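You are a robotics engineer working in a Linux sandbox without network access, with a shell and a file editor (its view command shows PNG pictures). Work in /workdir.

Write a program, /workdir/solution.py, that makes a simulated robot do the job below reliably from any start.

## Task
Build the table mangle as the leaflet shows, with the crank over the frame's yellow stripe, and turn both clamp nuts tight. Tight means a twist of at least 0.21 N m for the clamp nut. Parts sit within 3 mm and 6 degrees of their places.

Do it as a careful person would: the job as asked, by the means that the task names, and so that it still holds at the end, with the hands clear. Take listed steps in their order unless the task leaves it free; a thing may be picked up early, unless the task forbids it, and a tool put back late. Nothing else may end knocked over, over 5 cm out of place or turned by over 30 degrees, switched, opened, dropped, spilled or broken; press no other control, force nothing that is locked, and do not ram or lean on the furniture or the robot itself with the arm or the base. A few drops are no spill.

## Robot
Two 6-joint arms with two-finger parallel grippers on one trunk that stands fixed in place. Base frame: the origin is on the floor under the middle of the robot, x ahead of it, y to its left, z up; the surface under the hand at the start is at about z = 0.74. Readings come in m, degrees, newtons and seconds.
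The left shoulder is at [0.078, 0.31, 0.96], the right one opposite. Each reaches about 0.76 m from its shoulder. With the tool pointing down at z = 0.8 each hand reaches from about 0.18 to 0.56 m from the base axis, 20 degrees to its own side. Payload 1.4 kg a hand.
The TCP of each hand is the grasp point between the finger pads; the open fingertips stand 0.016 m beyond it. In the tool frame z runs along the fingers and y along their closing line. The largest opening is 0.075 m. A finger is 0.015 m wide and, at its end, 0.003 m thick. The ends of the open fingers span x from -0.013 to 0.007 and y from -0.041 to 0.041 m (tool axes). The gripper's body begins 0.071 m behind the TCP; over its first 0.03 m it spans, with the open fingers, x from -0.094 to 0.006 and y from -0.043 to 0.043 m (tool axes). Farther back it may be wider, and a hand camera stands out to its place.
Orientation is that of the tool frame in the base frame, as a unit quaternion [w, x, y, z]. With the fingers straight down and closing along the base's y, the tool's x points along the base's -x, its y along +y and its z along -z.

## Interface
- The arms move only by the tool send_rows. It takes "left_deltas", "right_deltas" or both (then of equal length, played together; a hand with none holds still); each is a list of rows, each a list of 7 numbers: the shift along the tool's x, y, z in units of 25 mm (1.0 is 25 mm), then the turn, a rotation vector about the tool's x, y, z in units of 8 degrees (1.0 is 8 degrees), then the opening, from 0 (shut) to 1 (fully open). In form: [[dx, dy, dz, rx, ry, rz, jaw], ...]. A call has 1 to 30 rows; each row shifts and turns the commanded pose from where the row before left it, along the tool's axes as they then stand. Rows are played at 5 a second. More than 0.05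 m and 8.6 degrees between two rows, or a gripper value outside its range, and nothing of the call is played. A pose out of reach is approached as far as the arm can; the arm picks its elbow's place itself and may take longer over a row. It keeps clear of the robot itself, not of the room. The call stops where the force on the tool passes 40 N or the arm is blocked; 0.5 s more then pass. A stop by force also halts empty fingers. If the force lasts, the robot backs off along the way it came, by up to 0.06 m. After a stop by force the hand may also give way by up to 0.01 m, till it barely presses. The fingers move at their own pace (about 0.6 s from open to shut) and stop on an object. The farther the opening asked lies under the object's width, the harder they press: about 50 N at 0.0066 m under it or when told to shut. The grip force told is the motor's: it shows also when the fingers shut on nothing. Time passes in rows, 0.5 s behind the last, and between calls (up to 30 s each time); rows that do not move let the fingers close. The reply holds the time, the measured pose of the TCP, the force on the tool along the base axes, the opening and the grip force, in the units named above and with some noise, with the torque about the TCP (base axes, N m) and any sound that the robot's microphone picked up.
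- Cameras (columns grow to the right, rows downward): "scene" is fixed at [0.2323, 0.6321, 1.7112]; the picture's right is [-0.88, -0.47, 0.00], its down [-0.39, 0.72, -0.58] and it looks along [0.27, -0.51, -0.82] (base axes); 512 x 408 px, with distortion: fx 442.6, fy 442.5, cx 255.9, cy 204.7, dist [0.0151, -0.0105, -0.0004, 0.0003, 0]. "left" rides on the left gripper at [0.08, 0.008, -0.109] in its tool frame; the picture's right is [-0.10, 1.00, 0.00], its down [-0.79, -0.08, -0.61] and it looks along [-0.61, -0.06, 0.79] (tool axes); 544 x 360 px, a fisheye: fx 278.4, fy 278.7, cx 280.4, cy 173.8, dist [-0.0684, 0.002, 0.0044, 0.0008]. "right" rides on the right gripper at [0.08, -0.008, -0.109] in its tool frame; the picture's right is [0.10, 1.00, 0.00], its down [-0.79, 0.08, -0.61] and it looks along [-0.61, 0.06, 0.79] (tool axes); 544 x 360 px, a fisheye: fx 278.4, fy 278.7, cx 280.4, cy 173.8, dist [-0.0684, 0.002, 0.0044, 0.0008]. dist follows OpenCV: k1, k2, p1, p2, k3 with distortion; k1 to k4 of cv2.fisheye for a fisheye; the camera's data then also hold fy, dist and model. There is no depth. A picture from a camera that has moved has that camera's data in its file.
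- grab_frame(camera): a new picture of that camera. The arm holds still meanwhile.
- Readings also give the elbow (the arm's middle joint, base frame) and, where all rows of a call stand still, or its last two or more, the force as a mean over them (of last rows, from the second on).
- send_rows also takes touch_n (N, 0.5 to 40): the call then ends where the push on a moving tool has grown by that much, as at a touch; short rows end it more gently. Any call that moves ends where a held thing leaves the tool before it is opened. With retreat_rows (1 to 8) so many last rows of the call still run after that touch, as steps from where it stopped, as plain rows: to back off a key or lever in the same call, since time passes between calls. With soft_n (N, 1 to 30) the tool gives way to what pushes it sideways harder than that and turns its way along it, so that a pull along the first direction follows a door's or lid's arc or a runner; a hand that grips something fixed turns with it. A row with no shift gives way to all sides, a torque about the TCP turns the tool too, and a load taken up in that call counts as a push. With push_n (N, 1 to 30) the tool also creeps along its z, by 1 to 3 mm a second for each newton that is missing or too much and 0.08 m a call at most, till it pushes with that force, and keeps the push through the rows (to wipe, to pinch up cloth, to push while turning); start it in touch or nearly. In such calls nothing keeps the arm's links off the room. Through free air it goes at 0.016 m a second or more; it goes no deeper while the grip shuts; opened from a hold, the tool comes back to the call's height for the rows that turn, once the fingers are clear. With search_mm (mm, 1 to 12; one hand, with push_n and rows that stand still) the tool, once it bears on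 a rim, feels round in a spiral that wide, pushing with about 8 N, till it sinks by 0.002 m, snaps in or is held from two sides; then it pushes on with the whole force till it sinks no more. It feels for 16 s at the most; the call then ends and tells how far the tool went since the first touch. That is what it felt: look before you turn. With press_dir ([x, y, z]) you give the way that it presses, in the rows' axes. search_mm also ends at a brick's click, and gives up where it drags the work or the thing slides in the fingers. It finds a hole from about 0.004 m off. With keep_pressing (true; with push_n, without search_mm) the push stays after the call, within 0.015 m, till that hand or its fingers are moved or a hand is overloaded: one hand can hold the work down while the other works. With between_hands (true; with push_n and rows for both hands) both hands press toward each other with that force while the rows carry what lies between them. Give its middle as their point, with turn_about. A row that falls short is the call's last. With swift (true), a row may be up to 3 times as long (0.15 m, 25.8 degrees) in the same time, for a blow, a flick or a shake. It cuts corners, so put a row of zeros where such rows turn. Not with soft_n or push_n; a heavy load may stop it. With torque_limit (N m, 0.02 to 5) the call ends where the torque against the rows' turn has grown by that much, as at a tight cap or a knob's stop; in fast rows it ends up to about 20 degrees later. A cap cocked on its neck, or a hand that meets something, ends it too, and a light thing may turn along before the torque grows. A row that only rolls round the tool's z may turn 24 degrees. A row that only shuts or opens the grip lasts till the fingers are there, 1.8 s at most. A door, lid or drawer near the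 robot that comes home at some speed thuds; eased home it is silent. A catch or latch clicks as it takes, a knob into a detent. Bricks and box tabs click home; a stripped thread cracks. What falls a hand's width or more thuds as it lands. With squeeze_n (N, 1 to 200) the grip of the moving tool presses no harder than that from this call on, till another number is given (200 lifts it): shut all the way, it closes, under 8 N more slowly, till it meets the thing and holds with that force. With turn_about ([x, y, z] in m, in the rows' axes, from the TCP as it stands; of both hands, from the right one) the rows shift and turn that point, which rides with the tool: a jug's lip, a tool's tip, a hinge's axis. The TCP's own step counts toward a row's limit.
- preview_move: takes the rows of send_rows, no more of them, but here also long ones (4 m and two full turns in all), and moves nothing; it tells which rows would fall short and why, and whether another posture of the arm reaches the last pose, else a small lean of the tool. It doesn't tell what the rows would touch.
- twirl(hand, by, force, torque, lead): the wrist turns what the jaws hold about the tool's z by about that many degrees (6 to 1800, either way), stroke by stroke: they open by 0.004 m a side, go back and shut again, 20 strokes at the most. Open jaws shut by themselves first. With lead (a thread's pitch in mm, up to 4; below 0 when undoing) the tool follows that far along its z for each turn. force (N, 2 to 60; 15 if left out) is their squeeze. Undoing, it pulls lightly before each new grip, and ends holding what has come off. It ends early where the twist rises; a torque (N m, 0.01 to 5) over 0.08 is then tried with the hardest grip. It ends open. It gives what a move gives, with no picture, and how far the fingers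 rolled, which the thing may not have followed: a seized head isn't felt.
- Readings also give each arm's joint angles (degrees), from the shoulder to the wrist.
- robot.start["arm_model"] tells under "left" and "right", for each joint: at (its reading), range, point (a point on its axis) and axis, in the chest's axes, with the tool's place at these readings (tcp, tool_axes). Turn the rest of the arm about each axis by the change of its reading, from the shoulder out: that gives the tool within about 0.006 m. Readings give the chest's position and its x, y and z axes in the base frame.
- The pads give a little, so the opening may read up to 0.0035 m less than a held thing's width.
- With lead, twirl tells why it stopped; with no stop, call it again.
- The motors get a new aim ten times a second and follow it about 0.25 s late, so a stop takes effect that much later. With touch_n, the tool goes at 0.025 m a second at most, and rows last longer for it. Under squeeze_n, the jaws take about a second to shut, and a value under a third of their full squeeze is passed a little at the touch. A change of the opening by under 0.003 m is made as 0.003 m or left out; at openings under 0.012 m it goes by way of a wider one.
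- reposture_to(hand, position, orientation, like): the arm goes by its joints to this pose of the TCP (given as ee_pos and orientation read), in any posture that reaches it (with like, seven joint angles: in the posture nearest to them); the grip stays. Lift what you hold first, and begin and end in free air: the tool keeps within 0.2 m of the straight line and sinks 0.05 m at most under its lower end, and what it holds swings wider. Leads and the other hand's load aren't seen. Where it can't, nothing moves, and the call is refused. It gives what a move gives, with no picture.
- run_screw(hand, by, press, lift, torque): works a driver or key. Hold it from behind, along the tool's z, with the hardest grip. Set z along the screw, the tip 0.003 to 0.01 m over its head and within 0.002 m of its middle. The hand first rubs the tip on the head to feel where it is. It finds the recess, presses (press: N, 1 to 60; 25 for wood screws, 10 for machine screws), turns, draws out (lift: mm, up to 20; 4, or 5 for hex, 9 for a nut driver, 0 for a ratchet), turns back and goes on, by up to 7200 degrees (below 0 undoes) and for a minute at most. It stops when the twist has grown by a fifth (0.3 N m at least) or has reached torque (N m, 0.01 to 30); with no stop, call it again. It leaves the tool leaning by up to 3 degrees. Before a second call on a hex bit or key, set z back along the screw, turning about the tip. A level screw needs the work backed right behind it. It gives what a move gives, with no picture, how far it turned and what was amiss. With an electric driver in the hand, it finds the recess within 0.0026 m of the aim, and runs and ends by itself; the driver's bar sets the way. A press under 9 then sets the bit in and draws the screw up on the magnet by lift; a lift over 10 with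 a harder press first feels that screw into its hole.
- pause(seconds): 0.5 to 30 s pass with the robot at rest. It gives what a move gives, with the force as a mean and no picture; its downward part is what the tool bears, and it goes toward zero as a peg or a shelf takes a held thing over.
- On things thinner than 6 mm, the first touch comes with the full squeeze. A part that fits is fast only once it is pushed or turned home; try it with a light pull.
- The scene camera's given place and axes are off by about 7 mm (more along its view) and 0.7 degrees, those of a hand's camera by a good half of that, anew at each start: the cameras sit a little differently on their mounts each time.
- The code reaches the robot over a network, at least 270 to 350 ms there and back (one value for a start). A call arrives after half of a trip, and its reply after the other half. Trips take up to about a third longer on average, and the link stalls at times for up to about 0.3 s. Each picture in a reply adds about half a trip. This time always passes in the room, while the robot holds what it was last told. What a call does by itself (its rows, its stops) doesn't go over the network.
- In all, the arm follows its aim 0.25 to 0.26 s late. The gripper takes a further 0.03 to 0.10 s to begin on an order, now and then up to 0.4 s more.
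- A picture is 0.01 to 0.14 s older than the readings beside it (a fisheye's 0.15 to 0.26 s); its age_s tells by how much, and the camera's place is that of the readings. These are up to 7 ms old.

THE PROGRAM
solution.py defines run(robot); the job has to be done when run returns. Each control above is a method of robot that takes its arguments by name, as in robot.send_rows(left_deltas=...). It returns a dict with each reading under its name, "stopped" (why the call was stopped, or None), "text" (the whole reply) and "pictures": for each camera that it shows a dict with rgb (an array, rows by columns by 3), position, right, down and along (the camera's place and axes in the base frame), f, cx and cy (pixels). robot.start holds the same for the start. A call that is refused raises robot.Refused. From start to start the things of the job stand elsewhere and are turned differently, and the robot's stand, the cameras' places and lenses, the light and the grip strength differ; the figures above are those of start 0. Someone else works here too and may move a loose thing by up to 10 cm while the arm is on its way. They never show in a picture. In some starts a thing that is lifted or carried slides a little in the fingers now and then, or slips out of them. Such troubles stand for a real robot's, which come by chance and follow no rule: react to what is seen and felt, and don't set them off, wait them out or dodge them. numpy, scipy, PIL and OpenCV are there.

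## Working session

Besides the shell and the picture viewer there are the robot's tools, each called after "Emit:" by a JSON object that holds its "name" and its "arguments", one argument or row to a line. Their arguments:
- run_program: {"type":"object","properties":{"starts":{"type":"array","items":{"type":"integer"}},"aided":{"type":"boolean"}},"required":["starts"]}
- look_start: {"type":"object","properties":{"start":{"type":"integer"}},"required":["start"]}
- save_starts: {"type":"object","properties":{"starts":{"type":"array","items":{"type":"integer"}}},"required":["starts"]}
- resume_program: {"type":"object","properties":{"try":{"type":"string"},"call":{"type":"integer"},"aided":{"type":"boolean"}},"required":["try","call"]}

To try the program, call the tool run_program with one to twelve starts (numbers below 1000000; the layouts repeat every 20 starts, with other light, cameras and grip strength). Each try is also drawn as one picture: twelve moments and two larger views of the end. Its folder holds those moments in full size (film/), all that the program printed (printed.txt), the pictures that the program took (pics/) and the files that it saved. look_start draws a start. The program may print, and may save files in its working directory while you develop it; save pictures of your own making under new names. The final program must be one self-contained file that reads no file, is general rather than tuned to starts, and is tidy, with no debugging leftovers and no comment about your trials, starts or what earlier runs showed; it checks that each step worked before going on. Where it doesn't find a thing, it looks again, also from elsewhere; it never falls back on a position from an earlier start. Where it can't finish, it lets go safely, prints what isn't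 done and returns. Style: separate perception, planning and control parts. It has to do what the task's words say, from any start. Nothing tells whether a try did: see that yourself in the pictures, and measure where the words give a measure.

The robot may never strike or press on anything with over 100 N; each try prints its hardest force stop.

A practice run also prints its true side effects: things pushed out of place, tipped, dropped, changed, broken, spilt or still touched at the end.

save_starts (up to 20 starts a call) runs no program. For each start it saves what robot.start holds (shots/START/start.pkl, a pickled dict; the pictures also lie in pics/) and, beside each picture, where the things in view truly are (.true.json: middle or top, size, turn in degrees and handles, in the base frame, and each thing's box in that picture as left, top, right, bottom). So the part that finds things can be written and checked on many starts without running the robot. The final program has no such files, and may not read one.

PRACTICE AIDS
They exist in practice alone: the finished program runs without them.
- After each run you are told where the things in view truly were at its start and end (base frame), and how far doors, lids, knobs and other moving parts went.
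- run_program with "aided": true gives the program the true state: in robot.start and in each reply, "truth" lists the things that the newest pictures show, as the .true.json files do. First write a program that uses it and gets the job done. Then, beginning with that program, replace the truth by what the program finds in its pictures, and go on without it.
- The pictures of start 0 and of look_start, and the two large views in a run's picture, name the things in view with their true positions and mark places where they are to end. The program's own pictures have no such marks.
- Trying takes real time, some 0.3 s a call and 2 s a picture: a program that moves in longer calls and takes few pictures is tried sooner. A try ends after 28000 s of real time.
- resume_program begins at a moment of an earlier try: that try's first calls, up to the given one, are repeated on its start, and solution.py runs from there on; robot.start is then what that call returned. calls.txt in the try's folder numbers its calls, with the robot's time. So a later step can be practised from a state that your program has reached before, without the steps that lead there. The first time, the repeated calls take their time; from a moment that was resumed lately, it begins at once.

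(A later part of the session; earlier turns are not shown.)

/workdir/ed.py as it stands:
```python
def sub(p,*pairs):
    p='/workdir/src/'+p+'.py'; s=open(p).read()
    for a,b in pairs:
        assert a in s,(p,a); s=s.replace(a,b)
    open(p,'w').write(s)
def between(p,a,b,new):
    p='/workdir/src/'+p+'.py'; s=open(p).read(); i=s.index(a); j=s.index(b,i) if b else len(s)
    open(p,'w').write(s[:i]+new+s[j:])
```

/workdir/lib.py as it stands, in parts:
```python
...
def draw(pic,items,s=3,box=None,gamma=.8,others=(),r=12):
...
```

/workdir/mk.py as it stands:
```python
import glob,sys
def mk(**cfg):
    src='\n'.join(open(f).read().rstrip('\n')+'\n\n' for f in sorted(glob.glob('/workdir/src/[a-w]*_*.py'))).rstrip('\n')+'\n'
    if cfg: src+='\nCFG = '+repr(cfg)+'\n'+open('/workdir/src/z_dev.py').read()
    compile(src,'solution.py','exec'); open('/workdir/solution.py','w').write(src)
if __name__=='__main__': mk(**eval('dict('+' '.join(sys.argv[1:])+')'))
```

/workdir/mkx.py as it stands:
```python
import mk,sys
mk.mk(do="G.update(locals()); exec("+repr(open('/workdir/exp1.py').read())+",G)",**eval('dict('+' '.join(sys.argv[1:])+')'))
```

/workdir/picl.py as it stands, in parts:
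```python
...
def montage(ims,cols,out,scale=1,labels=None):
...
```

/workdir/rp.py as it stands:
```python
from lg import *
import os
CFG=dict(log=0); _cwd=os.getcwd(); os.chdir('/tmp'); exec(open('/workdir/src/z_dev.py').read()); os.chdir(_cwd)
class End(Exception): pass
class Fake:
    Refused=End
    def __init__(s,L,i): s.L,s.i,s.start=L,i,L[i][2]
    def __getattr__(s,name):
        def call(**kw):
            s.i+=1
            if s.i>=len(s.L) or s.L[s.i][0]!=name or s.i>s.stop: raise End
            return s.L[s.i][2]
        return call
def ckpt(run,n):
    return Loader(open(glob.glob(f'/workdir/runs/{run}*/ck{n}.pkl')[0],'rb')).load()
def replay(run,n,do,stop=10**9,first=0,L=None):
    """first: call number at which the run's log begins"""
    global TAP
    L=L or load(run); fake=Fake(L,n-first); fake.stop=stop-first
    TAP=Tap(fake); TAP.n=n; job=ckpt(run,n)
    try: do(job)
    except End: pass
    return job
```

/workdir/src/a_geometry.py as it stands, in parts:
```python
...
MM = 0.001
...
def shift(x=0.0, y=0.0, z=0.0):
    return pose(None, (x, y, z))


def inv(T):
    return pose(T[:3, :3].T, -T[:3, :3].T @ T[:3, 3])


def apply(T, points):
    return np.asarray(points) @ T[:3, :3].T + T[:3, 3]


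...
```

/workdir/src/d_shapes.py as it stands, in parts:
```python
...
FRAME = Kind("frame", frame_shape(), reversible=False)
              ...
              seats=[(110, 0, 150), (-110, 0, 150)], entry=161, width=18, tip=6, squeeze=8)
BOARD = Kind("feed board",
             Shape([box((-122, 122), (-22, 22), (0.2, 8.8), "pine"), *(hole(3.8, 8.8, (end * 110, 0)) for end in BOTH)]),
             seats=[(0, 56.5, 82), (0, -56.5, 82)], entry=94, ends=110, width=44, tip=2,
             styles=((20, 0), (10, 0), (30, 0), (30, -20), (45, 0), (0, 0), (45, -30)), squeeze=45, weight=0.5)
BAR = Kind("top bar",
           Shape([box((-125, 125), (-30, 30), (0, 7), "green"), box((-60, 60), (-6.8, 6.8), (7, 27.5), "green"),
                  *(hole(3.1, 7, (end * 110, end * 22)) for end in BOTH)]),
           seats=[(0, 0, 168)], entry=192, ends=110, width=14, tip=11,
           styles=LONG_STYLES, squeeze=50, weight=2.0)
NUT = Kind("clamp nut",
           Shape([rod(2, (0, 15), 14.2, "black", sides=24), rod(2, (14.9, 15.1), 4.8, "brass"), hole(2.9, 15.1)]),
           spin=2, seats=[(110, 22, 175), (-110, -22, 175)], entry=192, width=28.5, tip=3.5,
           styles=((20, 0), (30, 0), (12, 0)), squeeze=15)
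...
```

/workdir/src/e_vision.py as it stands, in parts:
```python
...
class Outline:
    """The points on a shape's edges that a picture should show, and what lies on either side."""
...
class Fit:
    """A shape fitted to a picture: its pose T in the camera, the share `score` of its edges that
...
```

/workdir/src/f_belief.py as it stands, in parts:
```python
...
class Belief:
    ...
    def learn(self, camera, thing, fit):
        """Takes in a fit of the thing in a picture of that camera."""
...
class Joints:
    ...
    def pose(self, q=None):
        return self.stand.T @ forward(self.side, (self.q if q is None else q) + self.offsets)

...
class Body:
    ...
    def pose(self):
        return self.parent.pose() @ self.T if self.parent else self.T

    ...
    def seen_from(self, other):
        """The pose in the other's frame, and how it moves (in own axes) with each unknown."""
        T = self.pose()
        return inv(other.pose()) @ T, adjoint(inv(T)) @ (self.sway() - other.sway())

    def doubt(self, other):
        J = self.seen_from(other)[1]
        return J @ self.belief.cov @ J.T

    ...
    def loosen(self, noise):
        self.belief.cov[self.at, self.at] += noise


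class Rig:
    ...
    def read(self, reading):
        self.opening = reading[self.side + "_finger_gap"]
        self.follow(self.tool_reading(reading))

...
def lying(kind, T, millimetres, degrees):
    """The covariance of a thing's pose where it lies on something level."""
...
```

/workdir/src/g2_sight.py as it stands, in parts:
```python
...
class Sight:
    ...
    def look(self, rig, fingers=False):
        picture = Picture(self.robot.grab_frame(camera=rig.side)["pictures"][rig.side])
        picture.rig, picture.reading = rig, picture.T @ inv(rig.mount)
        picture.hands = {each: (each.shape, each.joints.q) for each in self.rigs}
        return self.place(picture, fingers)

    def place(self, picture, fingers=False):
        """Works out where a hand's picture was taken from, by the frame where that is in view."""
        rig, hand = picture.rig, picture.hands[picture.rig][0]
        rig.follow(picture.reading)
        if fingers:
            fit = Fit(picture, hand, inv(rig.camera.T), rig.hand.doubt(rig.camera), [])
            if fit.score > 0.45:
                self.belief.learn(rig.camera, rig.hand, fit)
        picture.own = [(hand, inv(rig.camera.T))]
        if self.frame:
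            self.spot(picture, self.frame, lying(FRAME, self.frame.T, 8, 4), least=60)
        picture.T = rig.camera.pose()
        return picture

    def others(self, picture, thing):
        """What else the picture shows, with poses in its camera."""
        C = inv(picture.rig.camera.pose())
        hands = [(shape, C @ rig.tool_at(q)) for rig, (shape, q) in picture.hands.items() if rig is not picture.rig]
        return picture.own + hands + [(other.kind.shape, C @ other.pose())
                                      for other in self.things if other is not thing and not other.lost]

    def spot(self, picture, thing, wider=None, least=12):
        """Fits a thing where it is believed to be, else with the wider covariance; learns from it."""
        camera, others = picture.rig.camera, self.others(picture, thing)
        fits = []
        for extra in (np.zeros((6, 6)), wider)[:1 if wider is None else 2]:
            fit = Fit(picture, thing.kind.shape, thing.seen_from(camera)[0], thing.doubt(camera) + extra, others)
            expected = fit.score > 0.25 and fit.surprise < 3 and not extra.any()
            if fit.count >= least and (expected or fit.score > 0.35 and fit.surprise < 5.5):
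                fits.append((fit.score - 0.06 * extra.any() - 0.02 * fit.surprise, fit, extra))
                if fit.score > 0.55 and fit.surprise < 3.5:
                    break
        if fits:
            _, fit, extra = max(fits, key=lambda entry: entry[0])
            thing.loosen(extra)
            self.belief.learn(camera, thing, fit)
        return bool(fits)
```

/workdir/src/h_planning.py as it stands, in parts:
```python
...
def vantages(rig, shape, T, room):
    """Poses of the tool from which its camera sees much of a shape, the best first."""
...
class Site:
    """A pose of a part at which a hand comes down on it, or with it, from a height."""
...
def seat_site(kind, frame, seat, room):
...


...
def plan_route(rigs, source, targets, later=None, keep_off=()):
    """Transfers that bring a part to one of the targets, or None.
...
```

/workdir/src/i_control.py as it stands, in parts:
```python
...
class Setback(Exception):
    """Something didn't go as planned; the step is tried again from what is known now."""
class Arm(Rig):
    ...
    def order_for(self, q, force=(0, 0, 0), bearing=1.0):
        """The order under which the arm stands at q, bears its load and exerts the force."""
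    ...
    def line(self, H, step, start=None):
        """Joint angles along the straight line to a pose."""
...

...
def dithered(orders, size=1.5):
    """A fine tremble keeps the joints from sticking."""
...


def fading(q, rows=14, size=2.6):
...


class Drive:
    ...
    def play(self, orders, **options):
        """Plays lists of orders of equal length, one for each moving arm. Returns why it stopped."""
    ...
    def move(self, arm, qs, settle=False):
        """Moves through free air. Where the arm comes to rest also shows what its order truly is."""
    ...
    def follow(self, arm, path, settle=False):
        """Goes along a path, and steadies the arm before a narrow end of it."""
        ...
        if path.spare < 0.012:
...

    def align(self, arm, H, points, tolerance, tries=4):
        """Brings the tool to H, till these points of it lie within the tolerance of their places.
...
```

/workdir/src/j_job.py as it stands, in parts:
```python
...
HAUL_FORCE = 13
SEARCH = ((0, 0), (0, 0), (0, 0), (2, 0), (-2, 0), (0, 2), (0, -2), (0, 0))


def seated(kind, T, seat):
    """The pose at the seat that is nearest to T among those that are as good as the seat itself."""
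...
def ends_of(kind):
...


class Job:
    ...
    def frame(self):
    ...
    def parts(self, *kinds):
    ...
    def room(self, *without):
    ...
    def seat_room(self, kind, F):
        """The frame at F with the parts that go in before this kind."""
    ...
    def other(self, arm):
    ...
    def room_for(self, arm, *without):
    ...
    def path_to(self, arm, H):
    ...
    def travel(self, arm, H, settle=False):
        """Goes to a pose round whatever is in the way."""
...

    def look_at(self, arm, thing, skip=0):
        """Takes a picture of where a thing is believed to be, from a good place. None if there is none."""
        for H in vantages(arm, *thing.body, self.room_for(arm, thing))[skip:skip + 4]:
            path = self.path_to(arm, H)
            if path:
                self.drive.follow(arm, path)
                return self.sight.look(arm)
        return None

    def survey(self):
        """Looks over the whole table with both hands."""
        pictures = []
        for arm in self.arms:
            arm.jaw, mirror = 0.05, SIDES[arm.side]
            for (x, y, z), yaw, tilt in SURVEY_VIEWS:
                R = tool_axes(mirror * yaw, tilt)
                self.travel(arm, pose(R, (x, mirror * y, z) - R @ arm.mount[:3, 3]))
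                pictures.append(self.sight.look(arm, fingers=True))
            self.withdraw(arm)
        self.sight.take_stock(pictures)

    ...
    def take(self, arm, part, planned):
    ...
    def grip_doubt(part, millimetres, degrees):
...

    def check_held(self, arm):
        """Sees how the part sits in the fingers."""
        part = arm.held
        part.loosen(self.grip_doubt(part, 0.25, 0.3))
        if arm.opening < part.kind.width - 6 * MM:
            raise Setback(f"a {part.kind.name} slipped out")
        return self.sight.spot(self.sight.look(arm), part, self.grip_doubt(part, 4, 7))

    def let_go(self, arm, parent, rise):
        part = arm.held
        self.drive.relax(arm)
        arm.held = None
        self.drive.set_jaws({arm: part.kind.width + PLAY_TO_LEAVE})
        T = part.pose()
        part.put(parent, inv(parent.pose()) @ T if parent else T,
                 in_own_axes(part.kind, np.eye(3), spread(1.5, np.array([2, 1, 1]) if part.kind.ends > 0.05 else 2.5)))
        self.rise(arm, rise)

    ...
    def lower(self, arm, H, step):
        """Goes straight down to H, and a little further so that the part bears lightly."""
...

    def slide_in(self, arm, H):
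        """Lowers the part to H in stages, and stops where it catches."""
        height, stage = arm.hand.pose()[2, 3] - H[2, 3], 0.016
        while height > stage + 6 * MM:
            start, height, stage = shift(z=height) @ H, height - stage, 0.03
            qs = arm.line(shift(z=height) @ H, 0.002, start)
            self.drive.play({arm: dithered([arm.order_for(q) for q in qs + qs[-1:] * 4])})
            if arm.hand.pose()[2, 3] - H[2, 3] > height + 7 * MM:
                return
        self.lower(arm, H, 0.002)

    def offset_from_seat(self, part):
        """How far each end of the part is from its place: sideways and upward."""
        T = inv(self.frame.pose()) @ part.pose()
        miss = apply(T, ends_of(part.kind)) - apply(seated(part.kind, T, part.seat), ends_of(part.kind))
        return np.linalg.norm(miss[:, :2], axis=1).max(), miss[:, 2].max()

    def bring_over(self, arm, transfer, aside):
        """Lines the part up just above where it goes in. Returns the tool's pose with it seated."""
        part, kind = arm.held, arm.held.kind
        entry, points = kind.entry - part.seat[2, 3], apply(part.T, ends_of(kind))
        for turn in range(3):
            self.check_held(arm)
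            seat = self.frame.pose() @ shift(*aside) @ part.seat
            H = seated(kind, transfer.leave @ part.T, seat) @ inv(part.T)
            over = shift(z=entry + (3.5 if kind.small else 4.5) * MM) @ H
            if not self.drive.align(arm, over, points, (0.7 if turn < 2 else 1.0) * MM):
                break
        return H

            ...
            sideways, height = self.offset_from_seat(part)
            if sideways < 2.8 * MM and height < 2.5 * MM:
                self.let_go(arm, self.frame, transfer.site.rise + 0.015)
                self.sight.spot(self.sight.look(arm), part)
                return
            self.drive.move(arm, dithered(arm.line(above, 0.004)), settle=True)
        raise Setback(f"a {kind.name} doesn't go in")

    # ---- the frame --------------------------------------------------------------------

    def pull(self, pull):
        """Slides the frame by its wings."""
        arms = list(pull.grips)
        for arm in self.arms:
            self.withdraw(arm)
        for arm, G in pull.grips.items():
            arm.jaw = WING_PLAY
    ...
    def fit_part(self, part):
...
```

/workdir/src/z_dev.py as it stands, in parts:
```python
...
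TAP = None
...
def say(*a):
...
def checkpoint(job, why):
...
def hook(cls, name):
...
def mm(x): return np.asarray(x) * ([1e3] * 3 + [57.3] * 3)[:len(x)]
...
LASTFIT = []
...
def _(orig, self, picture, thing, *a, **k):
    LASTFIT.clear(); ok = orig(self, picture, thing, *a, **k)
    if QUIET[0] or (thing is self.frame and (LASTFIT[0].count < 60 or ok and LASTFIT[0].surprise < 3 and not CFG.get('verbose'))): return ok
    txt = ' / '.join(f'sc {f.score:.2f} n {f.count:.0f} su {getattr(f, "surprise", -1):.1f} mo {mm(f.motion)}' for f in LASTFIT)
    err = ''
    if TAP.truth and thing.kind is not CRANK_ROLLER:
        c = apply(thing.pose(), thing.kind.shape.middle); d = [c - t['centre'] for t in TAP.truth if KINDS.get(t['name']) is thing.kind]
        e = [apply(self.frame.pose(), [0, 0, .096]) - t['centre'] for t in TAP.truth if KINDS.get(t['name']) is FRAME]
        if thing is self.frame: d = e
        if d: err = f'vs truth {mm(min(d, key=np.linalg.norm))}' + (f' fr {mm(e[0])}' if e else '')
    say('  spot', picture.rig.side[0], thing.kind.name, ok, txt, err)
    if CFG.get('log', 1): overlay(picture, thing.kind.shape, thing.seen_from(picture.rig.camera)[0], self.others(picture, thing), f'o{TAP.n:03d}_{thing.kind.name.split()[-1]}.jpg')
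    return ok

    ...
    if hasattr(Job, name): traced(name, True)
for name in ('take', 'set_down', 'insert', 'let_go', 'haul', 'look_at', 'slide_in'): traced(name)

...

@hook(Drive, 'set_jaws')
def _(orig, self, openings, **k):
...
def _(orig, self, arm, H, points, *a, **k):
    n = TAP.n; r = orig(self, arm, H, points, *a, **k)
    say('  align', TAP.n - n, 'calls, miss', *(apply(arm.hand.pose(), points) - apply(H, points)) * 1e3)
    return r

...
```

```bash
cd /workdir; cut -c1-190 runs/021_start0/dev.txt | grep -v "TEXT" | sed 's/ mo \[[^]]*\]//g; s/feed board/B/' | head -150
```

```text
[308 905s] ===== fit_part B
[308 905s] take right B
[311 916s]   spot r B True sc 0.84 n 166 su 2.3 vs truth [ 1.4 -0.9 -1.1] fr [-1.2  0.4 -0.7]
[314 930s]   align 2 calls, miss [-0.8  2.5 -1. ]
[315 931s]   jaws right 43.0 F 49.9
[316 933s] insert right
[321 950s]   spot r B True sc 0.51 n 178 su 2.3 / sc 0.42 n 182 su 1.4 vs truth [0.6 1.  0.6] fr [ 0.3 -1.  -0.
[325 967s]   align 4 calls, miss [ 0.1 -1.2 -0.1] [-0.7 -1.2  0.1]
[326 967s]   spot r B True sc 0.67 n 180 su 1.3 vs truth [-0.3  0.6 -0.7] fr [-0.2 -0.6 -0.7]
[330 983s]   align 4 calls, miss [0.7 0.4 1.4] [0.4 0.4 0.9]
[331 983s]   spot r B True sc 0.66 n 179 su 1.4 vs truth [ 0.3 -0.3 -0. ] fr [-0.  -0.7 -0.7]
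[332 988s]   align 1 calls, miss [ 1.  -0.3  0.4] [ 0.6 -0.3  0.2]
[332 988s] slide_in right
[334 993s]   spot r B True sc 0.70 n 179 su 1.4 vs truth [ 0.2 -0.2 -1.2] fr [-0.  -0.9 -0.7]
[334 993s]   offset [ 2.7 12.2] ends [-1.1  1.2 11.7] [-1.1  2.4 12.2]
[335 998s] look_at left B
[337 1002s]   spot l B True sc 0.70 n 108 su 1.1 vs truth [-0.3 -0.2  1. ] fr [ 0.  -0.5 -0.7]
[338 1002s]   spot r B True sc 0.53 n 178 su 0.4 / sc 0.49 n 176 su 0.5 vs truth [ 0.8 -0.5 -0.2] fr [ 0.6 -1. 
[339 1007s]   align 1 calls, miss [-0.2 -0.5  0.7] [-0.3 -0.5  0.7]
[340 1007s]   spot r B True sc 0.67 n 178 su 0.4 vs truth [ 1.3 -0.8 -0.8] fr [ 0.6 -1.  -0.7]
[344 1024s]   align 4 calls, miss [ 0.7 -0.1 -0.9] [ 0.4 -0.1 -1. ]
[345 1024s]   spot r B True sc 0.70 n 177 su 0.2 vs truth [ 0.7 -1.1 -0.6] fr [ 0.6 -1.1 -0.6]
[347 1032s]   align 2 calls, miss [-1.1 -0.4 -0.5] [-1.1 -0.4  0.2]
[347 1032s] slide_in right
[349 1037s]   spot r B True sc 0.64 n 174 su 0.3 vs truth [ 0.4  0.1 -1.3] fr [ 0.6 -1.  -0.6]
[349 1037s]   offset [ 1.  -0.1] ends [-0.8  0.6 -0.1] [-0.8 -0.  -0.3]
[349 1037s] let_go right frame
[351 1041s]   jaws right 49.0 F 0.0
[353 1042s]   spot r B True sc 0.72 n 181 su 2.5 vs truth [-0.2 -0.2 -0.3] fr [ 0.7 -1.  -0.6]
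[353 1042s] ===== fit_part B
[353 1042s] take right B
[357 1057s]   spot r B True sc 0.72 n 183 su 2.2 vs truth [ 0.9 -0.4  0.3] fr [-0.6  0.5 -0.6]
[359 1067s]   align 1 calls, miss [ 0.4  0.7 -0.7]
[360 1068s]   jaws right 43.0 F 49.5
[361 1070s] insert right
[365 1084s]   spot r B True sc 0.61 n 155 su 0.6 vs truth [ 1.1 -1.6 -0.4] fr [-6.9  8.  -0.6]
[368 1098s]   align 3 calls, miss [ 0.1  0.1 -0.4] [ 0.2  0.1 -0.1]
[369 1098s]   spot r B True sc 0.57 n 178 su 1.1 vs truth [ 0.5 -0.9  0. ] fr [-6.9  8.  -0.6]
[370 1102s]   align 1 calls, miss [ 0.  -0.3  0.5] [-0.5 -0.2  0.7]
[371 1102s]   spot r B True sc 0.59 n 144 su 0.7 vs truth [-0.3 -0.1 -0.6] fr [-14.5  17.6  -0.6]
[374 1116s]   align 3 calls, miss [ 0.1 -0.8 -0.3] [-0.5 -0.8  0.2]
[374 1116s] slide_in right
[376 1120s]   spot r B True sc 0.30 n 170 su 3.0 / sc 0.64 n 175 su 0.8 vs truth [ 0.6  1.2 -1.1] fr [-21.   19
[376 1120s]   offset [20.6 15.8] ends [-0.9 -1.7 15.8] [-3.1 20.4 -6. ]
[378 1130s] look_at left B
[380 1134s]   spot l frame True sc 0.15 n 428 su 3.6 / sc 0.35 n 370 su 5.0 vs truth [ 0.1 -0.9 -0.7] fr [ 0.1 -0.9 -0.7
[380 1134s]   spot l B True sc 0.53 n 200 su 2.2 / sc 0.51 n 185 su 2.2 vs truth [ 0.3 -0.9 -1.1] fr [ 1.2 -0.7
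[381 1134s]   spot r B True sc 0.63 n 182 su 0.9 vs truth [ 1.5 -1.4 -1.6] fr [-8.4  0.1 -0.6]
[385 1153s]   align 4 calls, miss [-0.1  1.1  0.5] [0.2 1.1 0.1]
[386 1153s]   spot r B True sc 0.67 n 183 su 1.1 vs truth [ 0.2  0.2 -2. ] fr [-8.5  9.6 -0.6]
[387 1157s]   align 1 calls, miss [-0.2  0.1  1. ] [-0.2  0.1  0.9]
[388 1157s]   spot r B True sc 0.67 n 182 su 0.6 vs truth [ 0.2  0.3 -1.2] fr [-8.5  9.6 -0.6]
[389 1162s]   align 1 calls, miss [ 0.4 -0.7 -0. ] [ 0.6 -0.7  0.7]
[389 1162s] slide_in right
[391 1167s]   spot r B True sc 0.39 n 183 su 1.2 / sc 0.47 n 183 su 2.0 vs truth [-0.2 -0.4 -2.4] fr [-17.4  10
[391 1167s]   offset [19.9  7.6] ends [2.9 1.1 7.6] [ 2.1 19.8  3.8]
[392 1174s] look_at left B
[393 1174s]   spot r frame False sc 0.05 n 60 su 0.8 / sc 0.15 n 161 su 3.5 vs truth [-17.4  10.9  -0.6] fr [-17.4
[393 1174s]   spot r B True sc 0.35 n 112 su 2.8 / sc 0.61 n 125 su 2.5 vs truth [-3.  -3.3  6.2] fr [-17.4  11
[397 1192s]   align 4 calls, miss [-0.4  0.6  0. ] [-0.2  0.6  0.1]
[398 1192s]   spot r B True sc 0.11 n 269 su 1.0 / sc 0.43 n 188 su 2.1 vs truth [-2.1  2.3 12.6] fr [-17.4  10
[402 1210s]   align 4 calls, miss [-1.4 -1.4 -1.4] [-1.3 -1.5 -0.1]
[403 1210s]   spot r B True sc 0.36 n 184 su 0.8 / sc 0.36 n 171 su 2.0 vs truth [-0.9  1.4 13.2] fr [-22
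[404 1215s]   align 1 calls, miss [ 0.5  0.5 -1. ] [ 0.3  0.6 -1.2]
[404 1215s] slide_in right
[406 1220s]   spot r B True sc 0.34 n 186 su 1.4 / sc 0.32 n 176 su 2.0 vs truth [-0.2  0.1 12.8] fr [-23
[406 1220s]   offset [8.3 7.1] ends [3.5 0.8 7.1] [3.4 7.6 2.6]
[409 1230s]   spot r frame False sc 0.07 n 176 su 0.9 / sc 0.18 n 123 su 2.6 vs truth [-23.6  11.8  -0.6] fr [-23.6  11.
[409 1230s]   spot r B True sc 0.26 n 84 su 1.3 / sc 0.63 n 70 su 1.9 vs truth [ 1.  -1.9 18.2] fr [-23.6
[413 1249s]   align 4 calls, miss [ 0.7 -0.8 -0.2] [ 0.3 -0.5  0.7]
[414 1249s]   spot r frame False sc 0.18 n 80 su 1.5 / sc 0.59 n 37 su 1.0 vs truth [-23.6  11.8  -0.6] fr [-23.6  11.8 
[414 1249s]   spot r B True sc 0.47 n 256 su 0.4 / sc 0.49 n 231 su 3.1 vs truth [ 2.6  2.  18.1] fr [-23
[416 1258s]   align 2 calls, miss [ 0.3 -0.1  0.3] [ 0.3 -0.2 -0.3]
[417 1258s]   spot r frame False sc 0.18 n 77 su 1.4 / sc 0.49 n 29 su 0.4 vs truth [-23.6  11.8  -0.6] fr [-23.6  11.8 
[417 1258s]   spot r B True sc 0.49 n 251 su 0.6 / sc 0.50 n 227 su 2.5 vs truth [ 1.7  1.6 17.8] fr [-23.6  11
[419 1267s]   align 2 calls, miss [ 0.8 -0.3  2.2] [ 0.7 -0.3  2. ]
[419 1267s] slide_in right
[421 1272s]   spot r frame False sc 0.12 n 73 su 1.3 / sc 0.61 n 24 su 0.6 vs truth [-23.6  11.8  -0.6] fr [-23.6  11.8 
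[421 1272s]   spot r B True sc 0.49 n 245 su 1.1 / sc 0.54 n 224 su 1.3 vs truth [ 2.1  1.3 18. ] fr [-23.6  11
[421 1272s]   offset [2.3 5. ] ends [0.8 2.2 5. ] [0.8 1.4 1.3]
[424 1283s]   spot r frame False sc 0.19 n 186 su 1.9 / sc 0.19 n 188 su 1.3 vs truth [-23.6  11.8  -0.6] fr [-23.6  11.
[424 1283s]   spot r B True sc 0.46 n 74 su 0.4 / sc 0.40 n 55 su 1.2 vs truth [-0.5 -1.9 18.4] fr [-23.6  11.8
[428 1303s]   align 4 calls, miss [ 0.3 -0.4 -3.5] [ 0.1 -0.4 -3.6]
[429 1303s]   spot r B True sc 0.49 n 242 su 0.4 / sc 0.52 n 227 su 1.3 vs truth [ 1.3  1.8 18.4] fr [-23.6  11
[431 1311s]   align 2 calls, miss [0.3 0.6 0.4] [0.3 0.6 0.1]
[432 1311s]   spot r B True sc 0.50 n 243 su 0.2 / sc 0.54 n 225 su 1.4 vs truth [ 1.5  1.5 18.3] fr [-23.6  11
[433 1316s]   align 1 calls, miss [-0.1  0.2  0.3] [-0.2  0.2 -0.2]
[433 1316s] slide_in right
[435 1321s]   spot r frame False sc 0.17 n 77 su 0.7 / sc 0.61 n 44 su 0.8 vs truth [-23.6  11.8  -0.6] fr [-23.6  11.8 
[435 1321s]   spot r B True sc 0.49 n 241 su 0.4 / sc 0.53 n 233 su 1.0 vs truth [ 1.2  1.3 17.5] fr [-23.6  11
[435 1321s]   offset [3.9 7.6] ends [-3.3  1.8  7.6] [-3.3  2.   5.5]
[438 1332s]   spot r frame False sc 0.08 n 215 su 1.5 / sc 0.16 n 179 su 1.0 vs truth [-23.6  11.8  -0.6] fr [-23.6  11.
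[438 1332s]   spot r B True sc 0.54 n 93 su 0.3 / sc 0.54 n 101 su 1.1 vs truth [-0.8 -2.9 18.4] fr [-23.6  11.
[441 1348s]   align 3 calls, miss [-0.7  0.3  0.4] [-0.3  0.2 -0.1]
[442 1348s]   spot r B True sc 0.50 n 240 su 0.3 / sc 0.52 n 225 su 2.1 vs truth [ 1.4  2.  18.2] fr [-23
[446 1365s]   align 4 calls, miss [-1.7 -0.1 -1.4] [-1.7 -0.1 -1.3]
[447 1365s]   spot r B True sc 0.51 n 240 su 0.1 / sc 0.54 n 226 su 1.9 vs truth [ 2.5  1.4 18.6] fr [-23.3  10.7  -0
[450 1378s]   align 3 calls, miss [-1.2 -0.4  1.9] [-0.8 -0.5  2.8]
[450 1378s] slide_in right
[452 1382s]   spot r B True sc 0.50 n 243 su 0.3 / sc 0.55 n 227 su 1.3 vs truth [ 2.3  0.4 18.2] fr [-23.3  10
[452 1382s]   offset [4.4 5.2] ends [-2.6  2.1  5.2] [-2.7  3.5  1.5]
[455 1394s]   spot r frame False sc 0.13 n 179 su 2.2 / sc 0.17 n 196 su 1.0 vs truth [-23.3  10.7  -0.6] fr [-23.3  10.
[455 1394s]   spot r B True sc 0.51 n 71 su 1.0 / sc 0.43 n 70 su 2.1 vs truth [-1.1 -2.1 18.9] fr [-23.3  10.7
[459 1414s]   align 4 calls, miss [ 1.3  0.2 -2.3] [ 1.3  0.2 -2.8]
[460 1414s]   spot r B True sc 0.50 n 240 su 0.5 / sc 0.54 n 223 su 1.9 vs truth [ 1.2  1.9 19.2] fr [-23
[464 1430s]   align 4 calls, miss [ 0.6 -0.7 -0.3] [ 0.1 -0.6  0.6]
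[465 1430s]   spot r B True sc 0.50 n 242 su 0.4 / sc 0.54 n 224 su 1.5 vs truth [ 1.2  2.3 19.3] fr [-23.3  10
[466 1435s]   align 1 calls, miss [ 0.2  0.1 -1.4] [ 0.   0.2 -1.2]
[466 1435s] slide_in right
[468 1440s]   spot r B True sc 0.51 n 239 su 0.6 / sc 0.55 n 231 su 0.9 vs truth [ 0.6  2.6 18.7] fr [-23.3  10
[468 1440s]   offset [0.4 2.2] ends [ 0.1 -0.1  2.2] [ 0.1 -0.4  1.4]
[468 1440s] let_go right frame
[470 1444s]   jaws right 49.0 F 0.0
[472 1445s]   spot r B True sc 0.46 n 276 su 1.8 vs truth [ 0.6  1.9 32.4] fr [-22.9  11.3  -0.6]
[472 1445s] ===== fit_part top bar
[472 1445s] take right top bar
[476 1460s]   spot r top bar True sc 0.78 n 147 su 0.7 vs truth [ 0.7 -0.3 -0.1] fr [-22.9  11.3  -0.6]
[478 1470s]   align 1 calls, miss [-1.  -0.2 -1.5]
[479 1471s]   jaws right 13.8 F 50.7
[480 1473s] insert right
[484 1486s]   spot r top bar True sc 0.60 n 182 su 1.9 vs truth [1.5 1.3 0.9] fr [-22.9  11.3  -0.6]
[487 1498s]   align 3 calls, miss [ 0.3  0.3 -0.6] [ 0.9  0.1 -1.3]
[488 1498s]   spot r top bar True sc 0.69 n 181 su 0.5 vs truth [0.9 1.2 0.5] fr [-22.9  11.3  -0.6]
[490 1507s]   align 2 calls, miss [-0.7  0.5 -0.4] [-0.4  0.5 -0. ]
[491 1507s]   spot r top bar True sc 0.72 n 180 su 0.3 vs truth [0.4 1.3 0.6] fr [-22.9  11.3  -0.6]
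[491 1507s]   align 0 calls, miss [ 0.4  0.  -1.5] [ 0.3  0.  -0.5]
[491 1507s] slide_in right
[493 1511s]   spot r top bar True sc 0.74 n 180 su 0.4 vs truth [-0.6  2.4 -0.3] fr [-22.9  11.3  -0.6]
[493 1511s]   offset [ 8.2 26.2] ends [-7.2  0.4 26.2] [-7.3  3.6 18.9]
[494 1516s] look_at left top bar
[496 1520s]   spot l frame False sc 0.13 n 123 su 2.4 / sc 0.20 n 116 su 2.6 vs truth [-22.9  11.3  -0.6] fr [-22.9  11.
[496 1520s]   spot l top bar True sc 0.58 n 220 su 2.8 vs truth [-0.4 -0.4  0. ] fr [-22.9  11.   -0.6]
[497 1520s]   spot r top bar True sc 0.72 n 182 su 0.3 vs truth [ 0.4 -0.3 -1.1] fr [-22.9  11.   -0.6]
[501 1537s]   align 4 calls, miss [ 0.8 -0.4  1.2] [ 0.4 -0.3  0.5]
[502 1537s]   spot r top bar True sc 0.72 n 183 su 0.1 vs truth [-0.   0.3 -0.5] fr [-22.9  11.   -0.6]
[505 1549s]   align 3 calls, miss [ 0.3  0.3 -0.2] [ 0.4  0.3 -0.2]
[506 1549s]   spot r top bar True sc 0.72 n 183 su 0.2 vs truth [ 0.3  0.  -0.3] fr [-22.9  11.   -0.6]
[507 1554s]   align 1 calls, miss [-0.5 -0.1 -0.8] [-0.3 -0.1 -0.4]
[507 1554s] slide_in right
[509 1557s]   spot r top bar True sc 0.74 n 181 su 0.2 vs truth [-1.   1.8 -0.5] fr [-22.9  11.   -0.6]
[509 1557s]   offset [ 6.8 25.2] ends [-6.4 -0.6 25.2] [-6.5  2.  19.4]
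[510 1562s] look_at left top bar
[512 1565s]   spot l top bar True sc 0.63 n 178 su 2.3 vs truth [0.1 1.2 0.5] fr [-22.9  11.   -0.6]
[513 1565s]   spot r top bar True sc 0.75 n 182 su 0.2 vs truth [ 0.9  0.9 -0.3] fr [-22.9  11.   -0.6]
[516 1578s]   align 3 calls, miss [-0.3 -0.4 -0.2] [-0.5 -0.4 -0.3]
[517 1578s]   spot r top bar True sc 0.74 n 181 su 0.5 vs truth [ 0.4  1.1 -0.1] fr [-22.9  11.   -0.6]
[521 1595s]   align 4 calls, miss [ 0.9 -0.2 -0.1] [ 1.1 -0.3 -0. ]
[522 1595s]   spot r top bar True sc 0.75 n 180 su 0.1 vs truth [ 0.9  1.4 -0.2] fr [-22.9  11.   -0.6]
[523 1599s]   align 1 calls, miss [ 0.6  0.1 -0.7] [-0.1  0.3 -0. ]
[523 1599s] slide_in right
```

View /workdir/runs/021_start0/film.png

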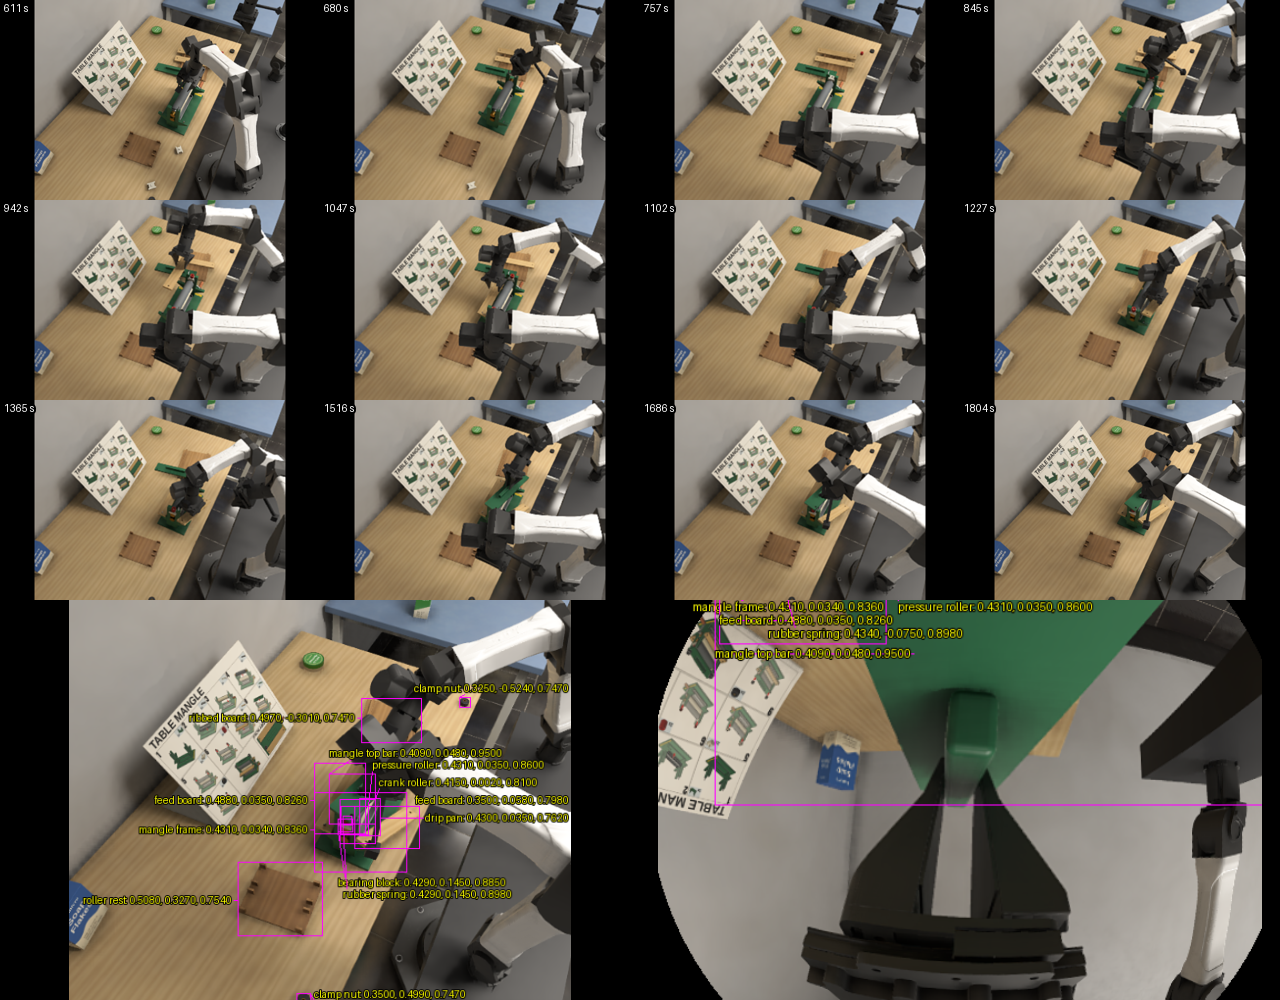

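```bash
cd /workdir && cat > t5.py <<'E'
exec(open('rp.py').read())
CFG['verbose']=1
DEVLOG=sys.stdout
V=[]
@hook(Sight,'place')
def _(orig,self,picture,*a,**k):
    rig=picture.rig; rig.follow(picture.reading); T0=self.frame.seen_from(rig.camera)[0]; cov=self.frame.doubt(rig.camera)
    r=orig(self,picture,*a,**k)
    V.append(dict(n=TAP.n,pic=picture,T0=T0,cov=cov,fits=list(LASTFIT),others=self.others(picture,self.frame)))
    return r
replay('021',353,lambda j:j.fit_part([p for p in j.parts(BOARD) if p.parent is None][0]),stop=371,first=308)
v=[v for v in V if v['n']==365][0]
print(inv(v['T0'])[:3,3]*1e3,mm(np.sqrt(np.diag(v['cov']))))
ims=[draw(v['pic'],[(FRAME.shape,T)],s=2,others=v['others']) for T in (v['T0'],*[f.T for f in v['fits']])]
montage(ims,2,'v/a.png')
E
python t5.py | grep frame | cut -c1-230
```

```text
[357 1057s]   spot r frame True sc 0.60 n 227 su 2.2 mo [-2.2 -2.3  0.9 -0.1  0.1  0.2] vs truth [ 0.2 -0.2 -0.6] fr [ 0.2 -0.2 -0.6]
```

View /workdir/v/a.png

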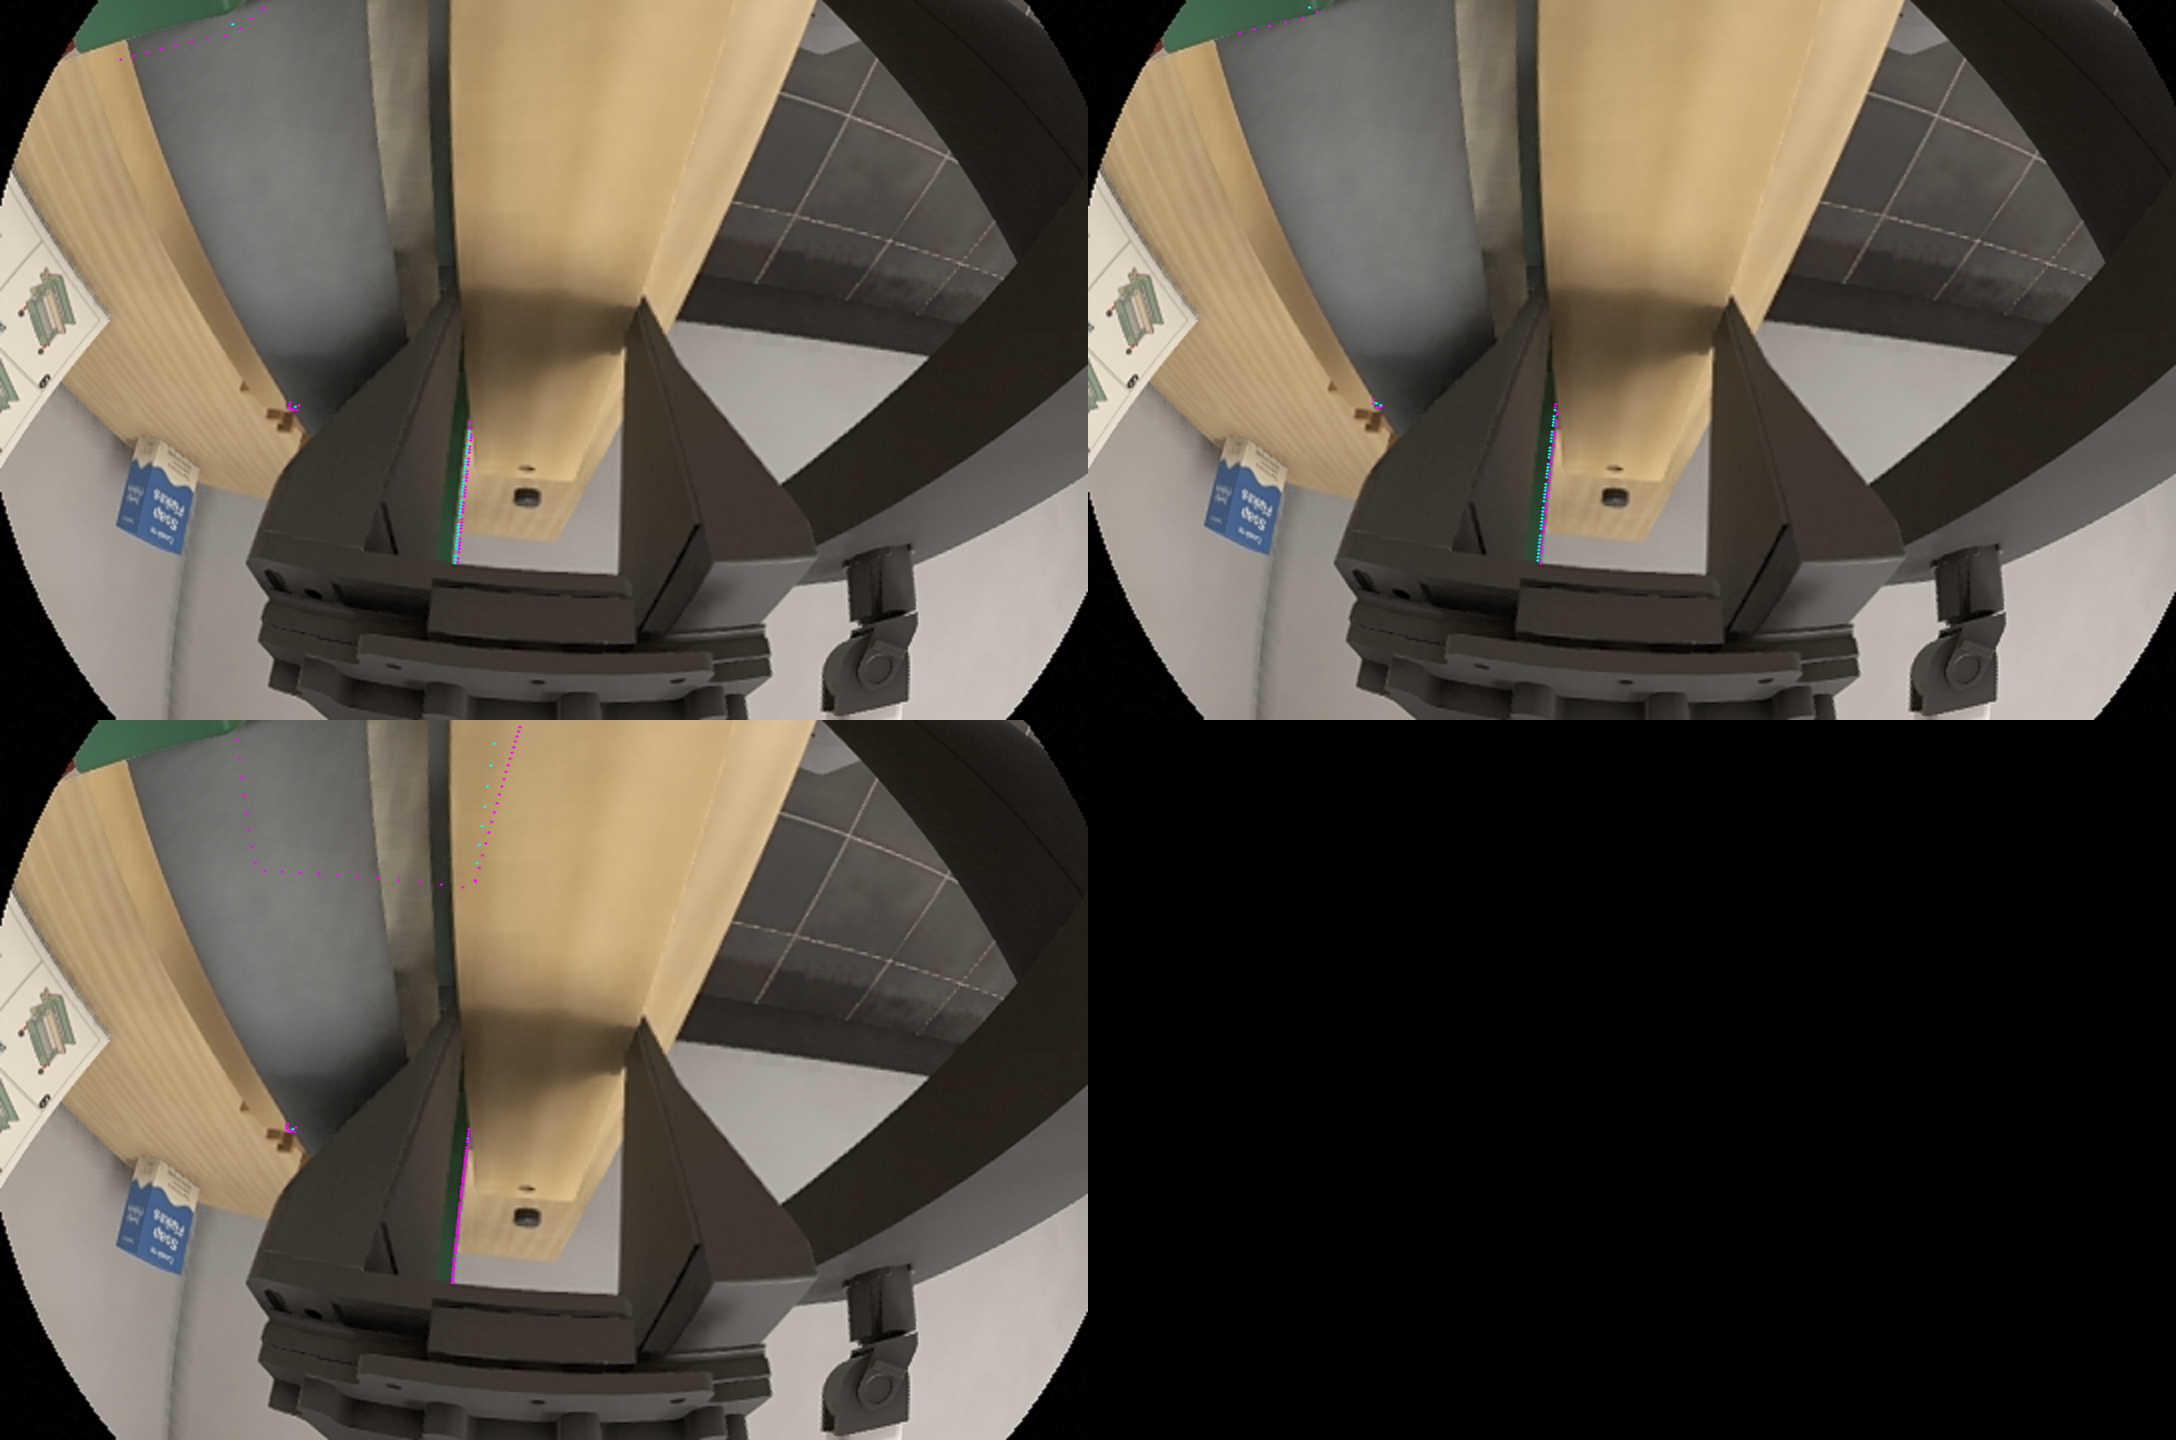

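```bash
cd /workdir && python - <<'E'
from ed import *
sub('g2_sight',('''            self.spot(picture, self.frame, lying(FRAME, self.frame.T, 8, 4), least=60)
''','''            self.spot(picture, self.frame, lying(FRAME, self.frame.T, 10, 4))
'''))
between('g2_sight','    def spot(',None,'''    def spot(self, picture, thing, wider=None):
        """Fits a thing where it is believed to be, and learns from that. Returns whether it is there.

        If the view is good but the fit is not, the thing may have shifted by the covariance `wider`."""
        camera, others = picture.rig.camera, self.others(picture, thing)
        T, doubt = thing.seen_from(camera)[0], thing.doubt(camera)
        fit = Fit(picture, thing.kind.shape, T, doubt, others)
        least, plenty = (50, 200) if thing is self.frame else (12, 12)
        good_view = np.sum(Outline(picture, thing.kind.shape, T, others).scale < 4) >= plenty
        if wider is not None and good_view and (fit.score < 0.55 or fit.surprise > 3.5):
            shifted = Fit(picture, thing.kind.shape, T, doubt + wider, others)
            needed = max(0.38, fit.score + 0.1 - 0.03 * max(fit.surprise - 1, 0))
            if shifted.count >= plenty and shifted.score > needed and shifted.surprise < 4:
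                thing.loosen(wider)
                fit = shifted
        seen = fit.count >= least and fit.surprise < 5.5 and fit.score > (0.25 if fit.surprise < 3 else 0.35)
        if seen:
            self.belief.learn(camera, thing, fit)
        return seen
''')
sub('j_job',('SEARCH = ((0, 0), (0, 0), (0, 0), (2, 0), (-2, 0), (0, 2), (0, -2), (0, 0))\n',
             'SEARCH = np.array([(0, 0), (-1.5, 0), (0, 1.5), (0, -1.5), (1.5, 0)]) * MM\n'))
between('j_job','    def slide_in(','    def offset_from_seat','''    def slide_in(self, arm, H, entry):
        """Lowers the part to H in stages. Returns False where it catches."""
        height = arm.hand.pose()[2, 3] - H[2, 3]
        for stage in (entry - 7 * MM, *np.arange(entry - 0.02, 0.008, -0.03)):
            qs = arm.line(shift(z=stage) @ H, 0.0015 if stage > entry - 0.01 else 0.003, shift(z=height) @ H)
            self.drive.play({arm: dithered([arm.order_for(q) for q in qs]) + fading(arm.order_for(qs[-1]), 6, 2.0)})
            height = stage
            if arm.hand.pose()[2, 3] - H[2, 3] > stage + 4.5 * MM:
                return False
        self.lower(arm, H, 0.002)
        return True

''')
between('j_job','    def bring_over','    # ---- the frame','''    def bring_over(self, arm, transfer, watcher):
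        """Lines the part up just above where it goes in. Returns the tool's pose with it seated."""
        part, kind = arm.held, arm.held.kind
        for turn in range(3):
            self.check_held(arm, watcher)
            H = seated(kind, transfer.leave @ part.T, self.frame.pose() @ part.seat) @ inv(part.T)
            if not self.hover(arm, H, (0.7 if turn == 0 else 1.1) * MM):
                break
        return H

    def hover(self, arm, H, tolerance):
        part, kind = arm.held, arm.held.kind
        over = shift(z=kind.entry - part.seat[2, 3] + 3.5 * MM) @ H
        return self.drive.align(arm, over, apply(part.T, ends_of(kind)), tolerance)

    def feel_in(self, arm, H):
        """Tries the seat, and then a little to each side of it. Returns whether the part went down."""
        for aside in SEARCH:
            self.hover(arm, shift(*aside) @ H, 1.1 * MM)
            if self.slide_in(arm, shift(*aside) @ H, arm.held.kind.entry - arm.held.seat[2, 3]):
                return True
        return False

    def insert(self, arm, transfer):
        """Lowers the part into its seat. The other hand watches where pins have to be met."""
        part, kind = arm.held, arm.held.kind
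        above, watcher = shift(z=transfer.site.rise) @ transfer.leave, None
        self.travel(arm, above, settle=True)
        for attempt in range(4):
            if (attempt or kind in (BOARD, BAR)) and self.turn_to(self.other(arm), part, skip=attempt):
                watcher = self.other(arm)
            if self.feel_in(arm, self.bring_over(arm, transfer, watcher)):
                self.check_held(arm, watcher)
                sideways, height = self.offset_from_seat(part)
                if sideways < 2.8 * MM and height < 2.5 * MM:
                    self.let_go(arm, self.frame, transfer.site.rise + 0.015)
                    self.sight.spot(self.sight.look(watcher or arm), part)
                    return
            self.frame.loosen(lying(FRAME, self.frame.T, 0.5, 0.2))
            self.drive.move(arm, dithered(arm.line(above, 0.004)), settle=True)
        raise Setback(f"a {kind.name} doesn't go in")

''')
between('j_job','    def look_at','    def survey','''    def turn_to(self, arm, thing, skip=0):
        """Takes a camera to where it has a good view of a thing. Returns whether it got there."""
        for H in vantages(arm, *thing.body, self.room_for(arm, thing))[skip:skip + 4]:
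            path = self.path_to(arm, H)
            if path:
                self.drive.follow(arm, path)
                return True
        return False

''')
between('j_job','    def check_held','    def let_go','''    def check_held(self, arm, watcher=None):
        """Sees how the part sits in the fingers."""
        part = arm.held
        part.loosen(self.grip_doubt(part, 0.25, 0.3))
        if arm.opening < part.kind.width - 6 * MM:
            raise Setback(f"a {part.kind.name} slipped out")
        for eye in (arm, watcher) if watcher else (arm,):
            self.sight.spot(self.sight.look(eye), part, self.grip_doubt(part, 4, 7))

''')
sub('z_dev',("'look_at', 'slide_in')","'turn_to')"),('''@hook(Drive, 'set_jaws')''','''@hook(Job, 'slide_in')
def _(orig, self, arm, H, entry):
    r = orig(self, arm, H, entry); p = apply(arm.held.T, ends_of(arm.held.kind))
    say('  slide_in', r, *(apply(arm.hand.pose(), p) - apply(H, p)) * 1e3)
    return r

@hook(Drive, 'set_jaws')'''),
("    say('  align', TAP.n - n,","    if TAP.n > n: say('  align', TAP.n - n,"),
("""f'sc {f.score:.2f} n {f.count:.0f} su {getattr(f, "surprise", -1):.1f} mo {mm(f.motion)}'""","""f'sc {f.score:.2f} n {f.count:.0f} su {f.surprise:.1f}' + (f' mo {mm(f.motion)}' if f.surprise > 3 or f is not LASTFIT[0] and f.score > LASTFIT[0].score + .05 else '')"""),
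("(LASTFIT[0].count < 60 or ok and LASTFIT[0].surprise < 3 and not","(LASTFIT[0].count < 50 or ok and len(LASTFIT) == 1 and LASTFIT[0].surprise < 3 and not"),
("err = f'vs truth {mm","err = f'err {mm"))
E
cat > exp1.py <<'E'
for kind in (BOARD,BAR):
    for part in job.parts(kind):
        if part.parent is None: job.fit_part(part)
nut=job.parts(NUT)[0]
route=plan_route(job.arms, Site(NUT, nut.pose(), job.room(nut)), [seat_site(NUT, job.frame.pose(), nut.seat, job.seat_room(NUT, job.frame.pose()))])
tr=route[0]; arm=tr.rig
job.take(arm,nut,tr.take)
job.travel(arm, shift(z=tr.site.rise) @ tr.leave, settle=True)
job.turn_to(job.other(arm),nut)
H=job.bring_over(arm,tr,job.other(arm))
job.H=H
checkpoint(job,'nut over')
E
python mkx.py "ck='/workdir/runs/021_start0/ck353.pkl'"
```

```text
(no output)
```

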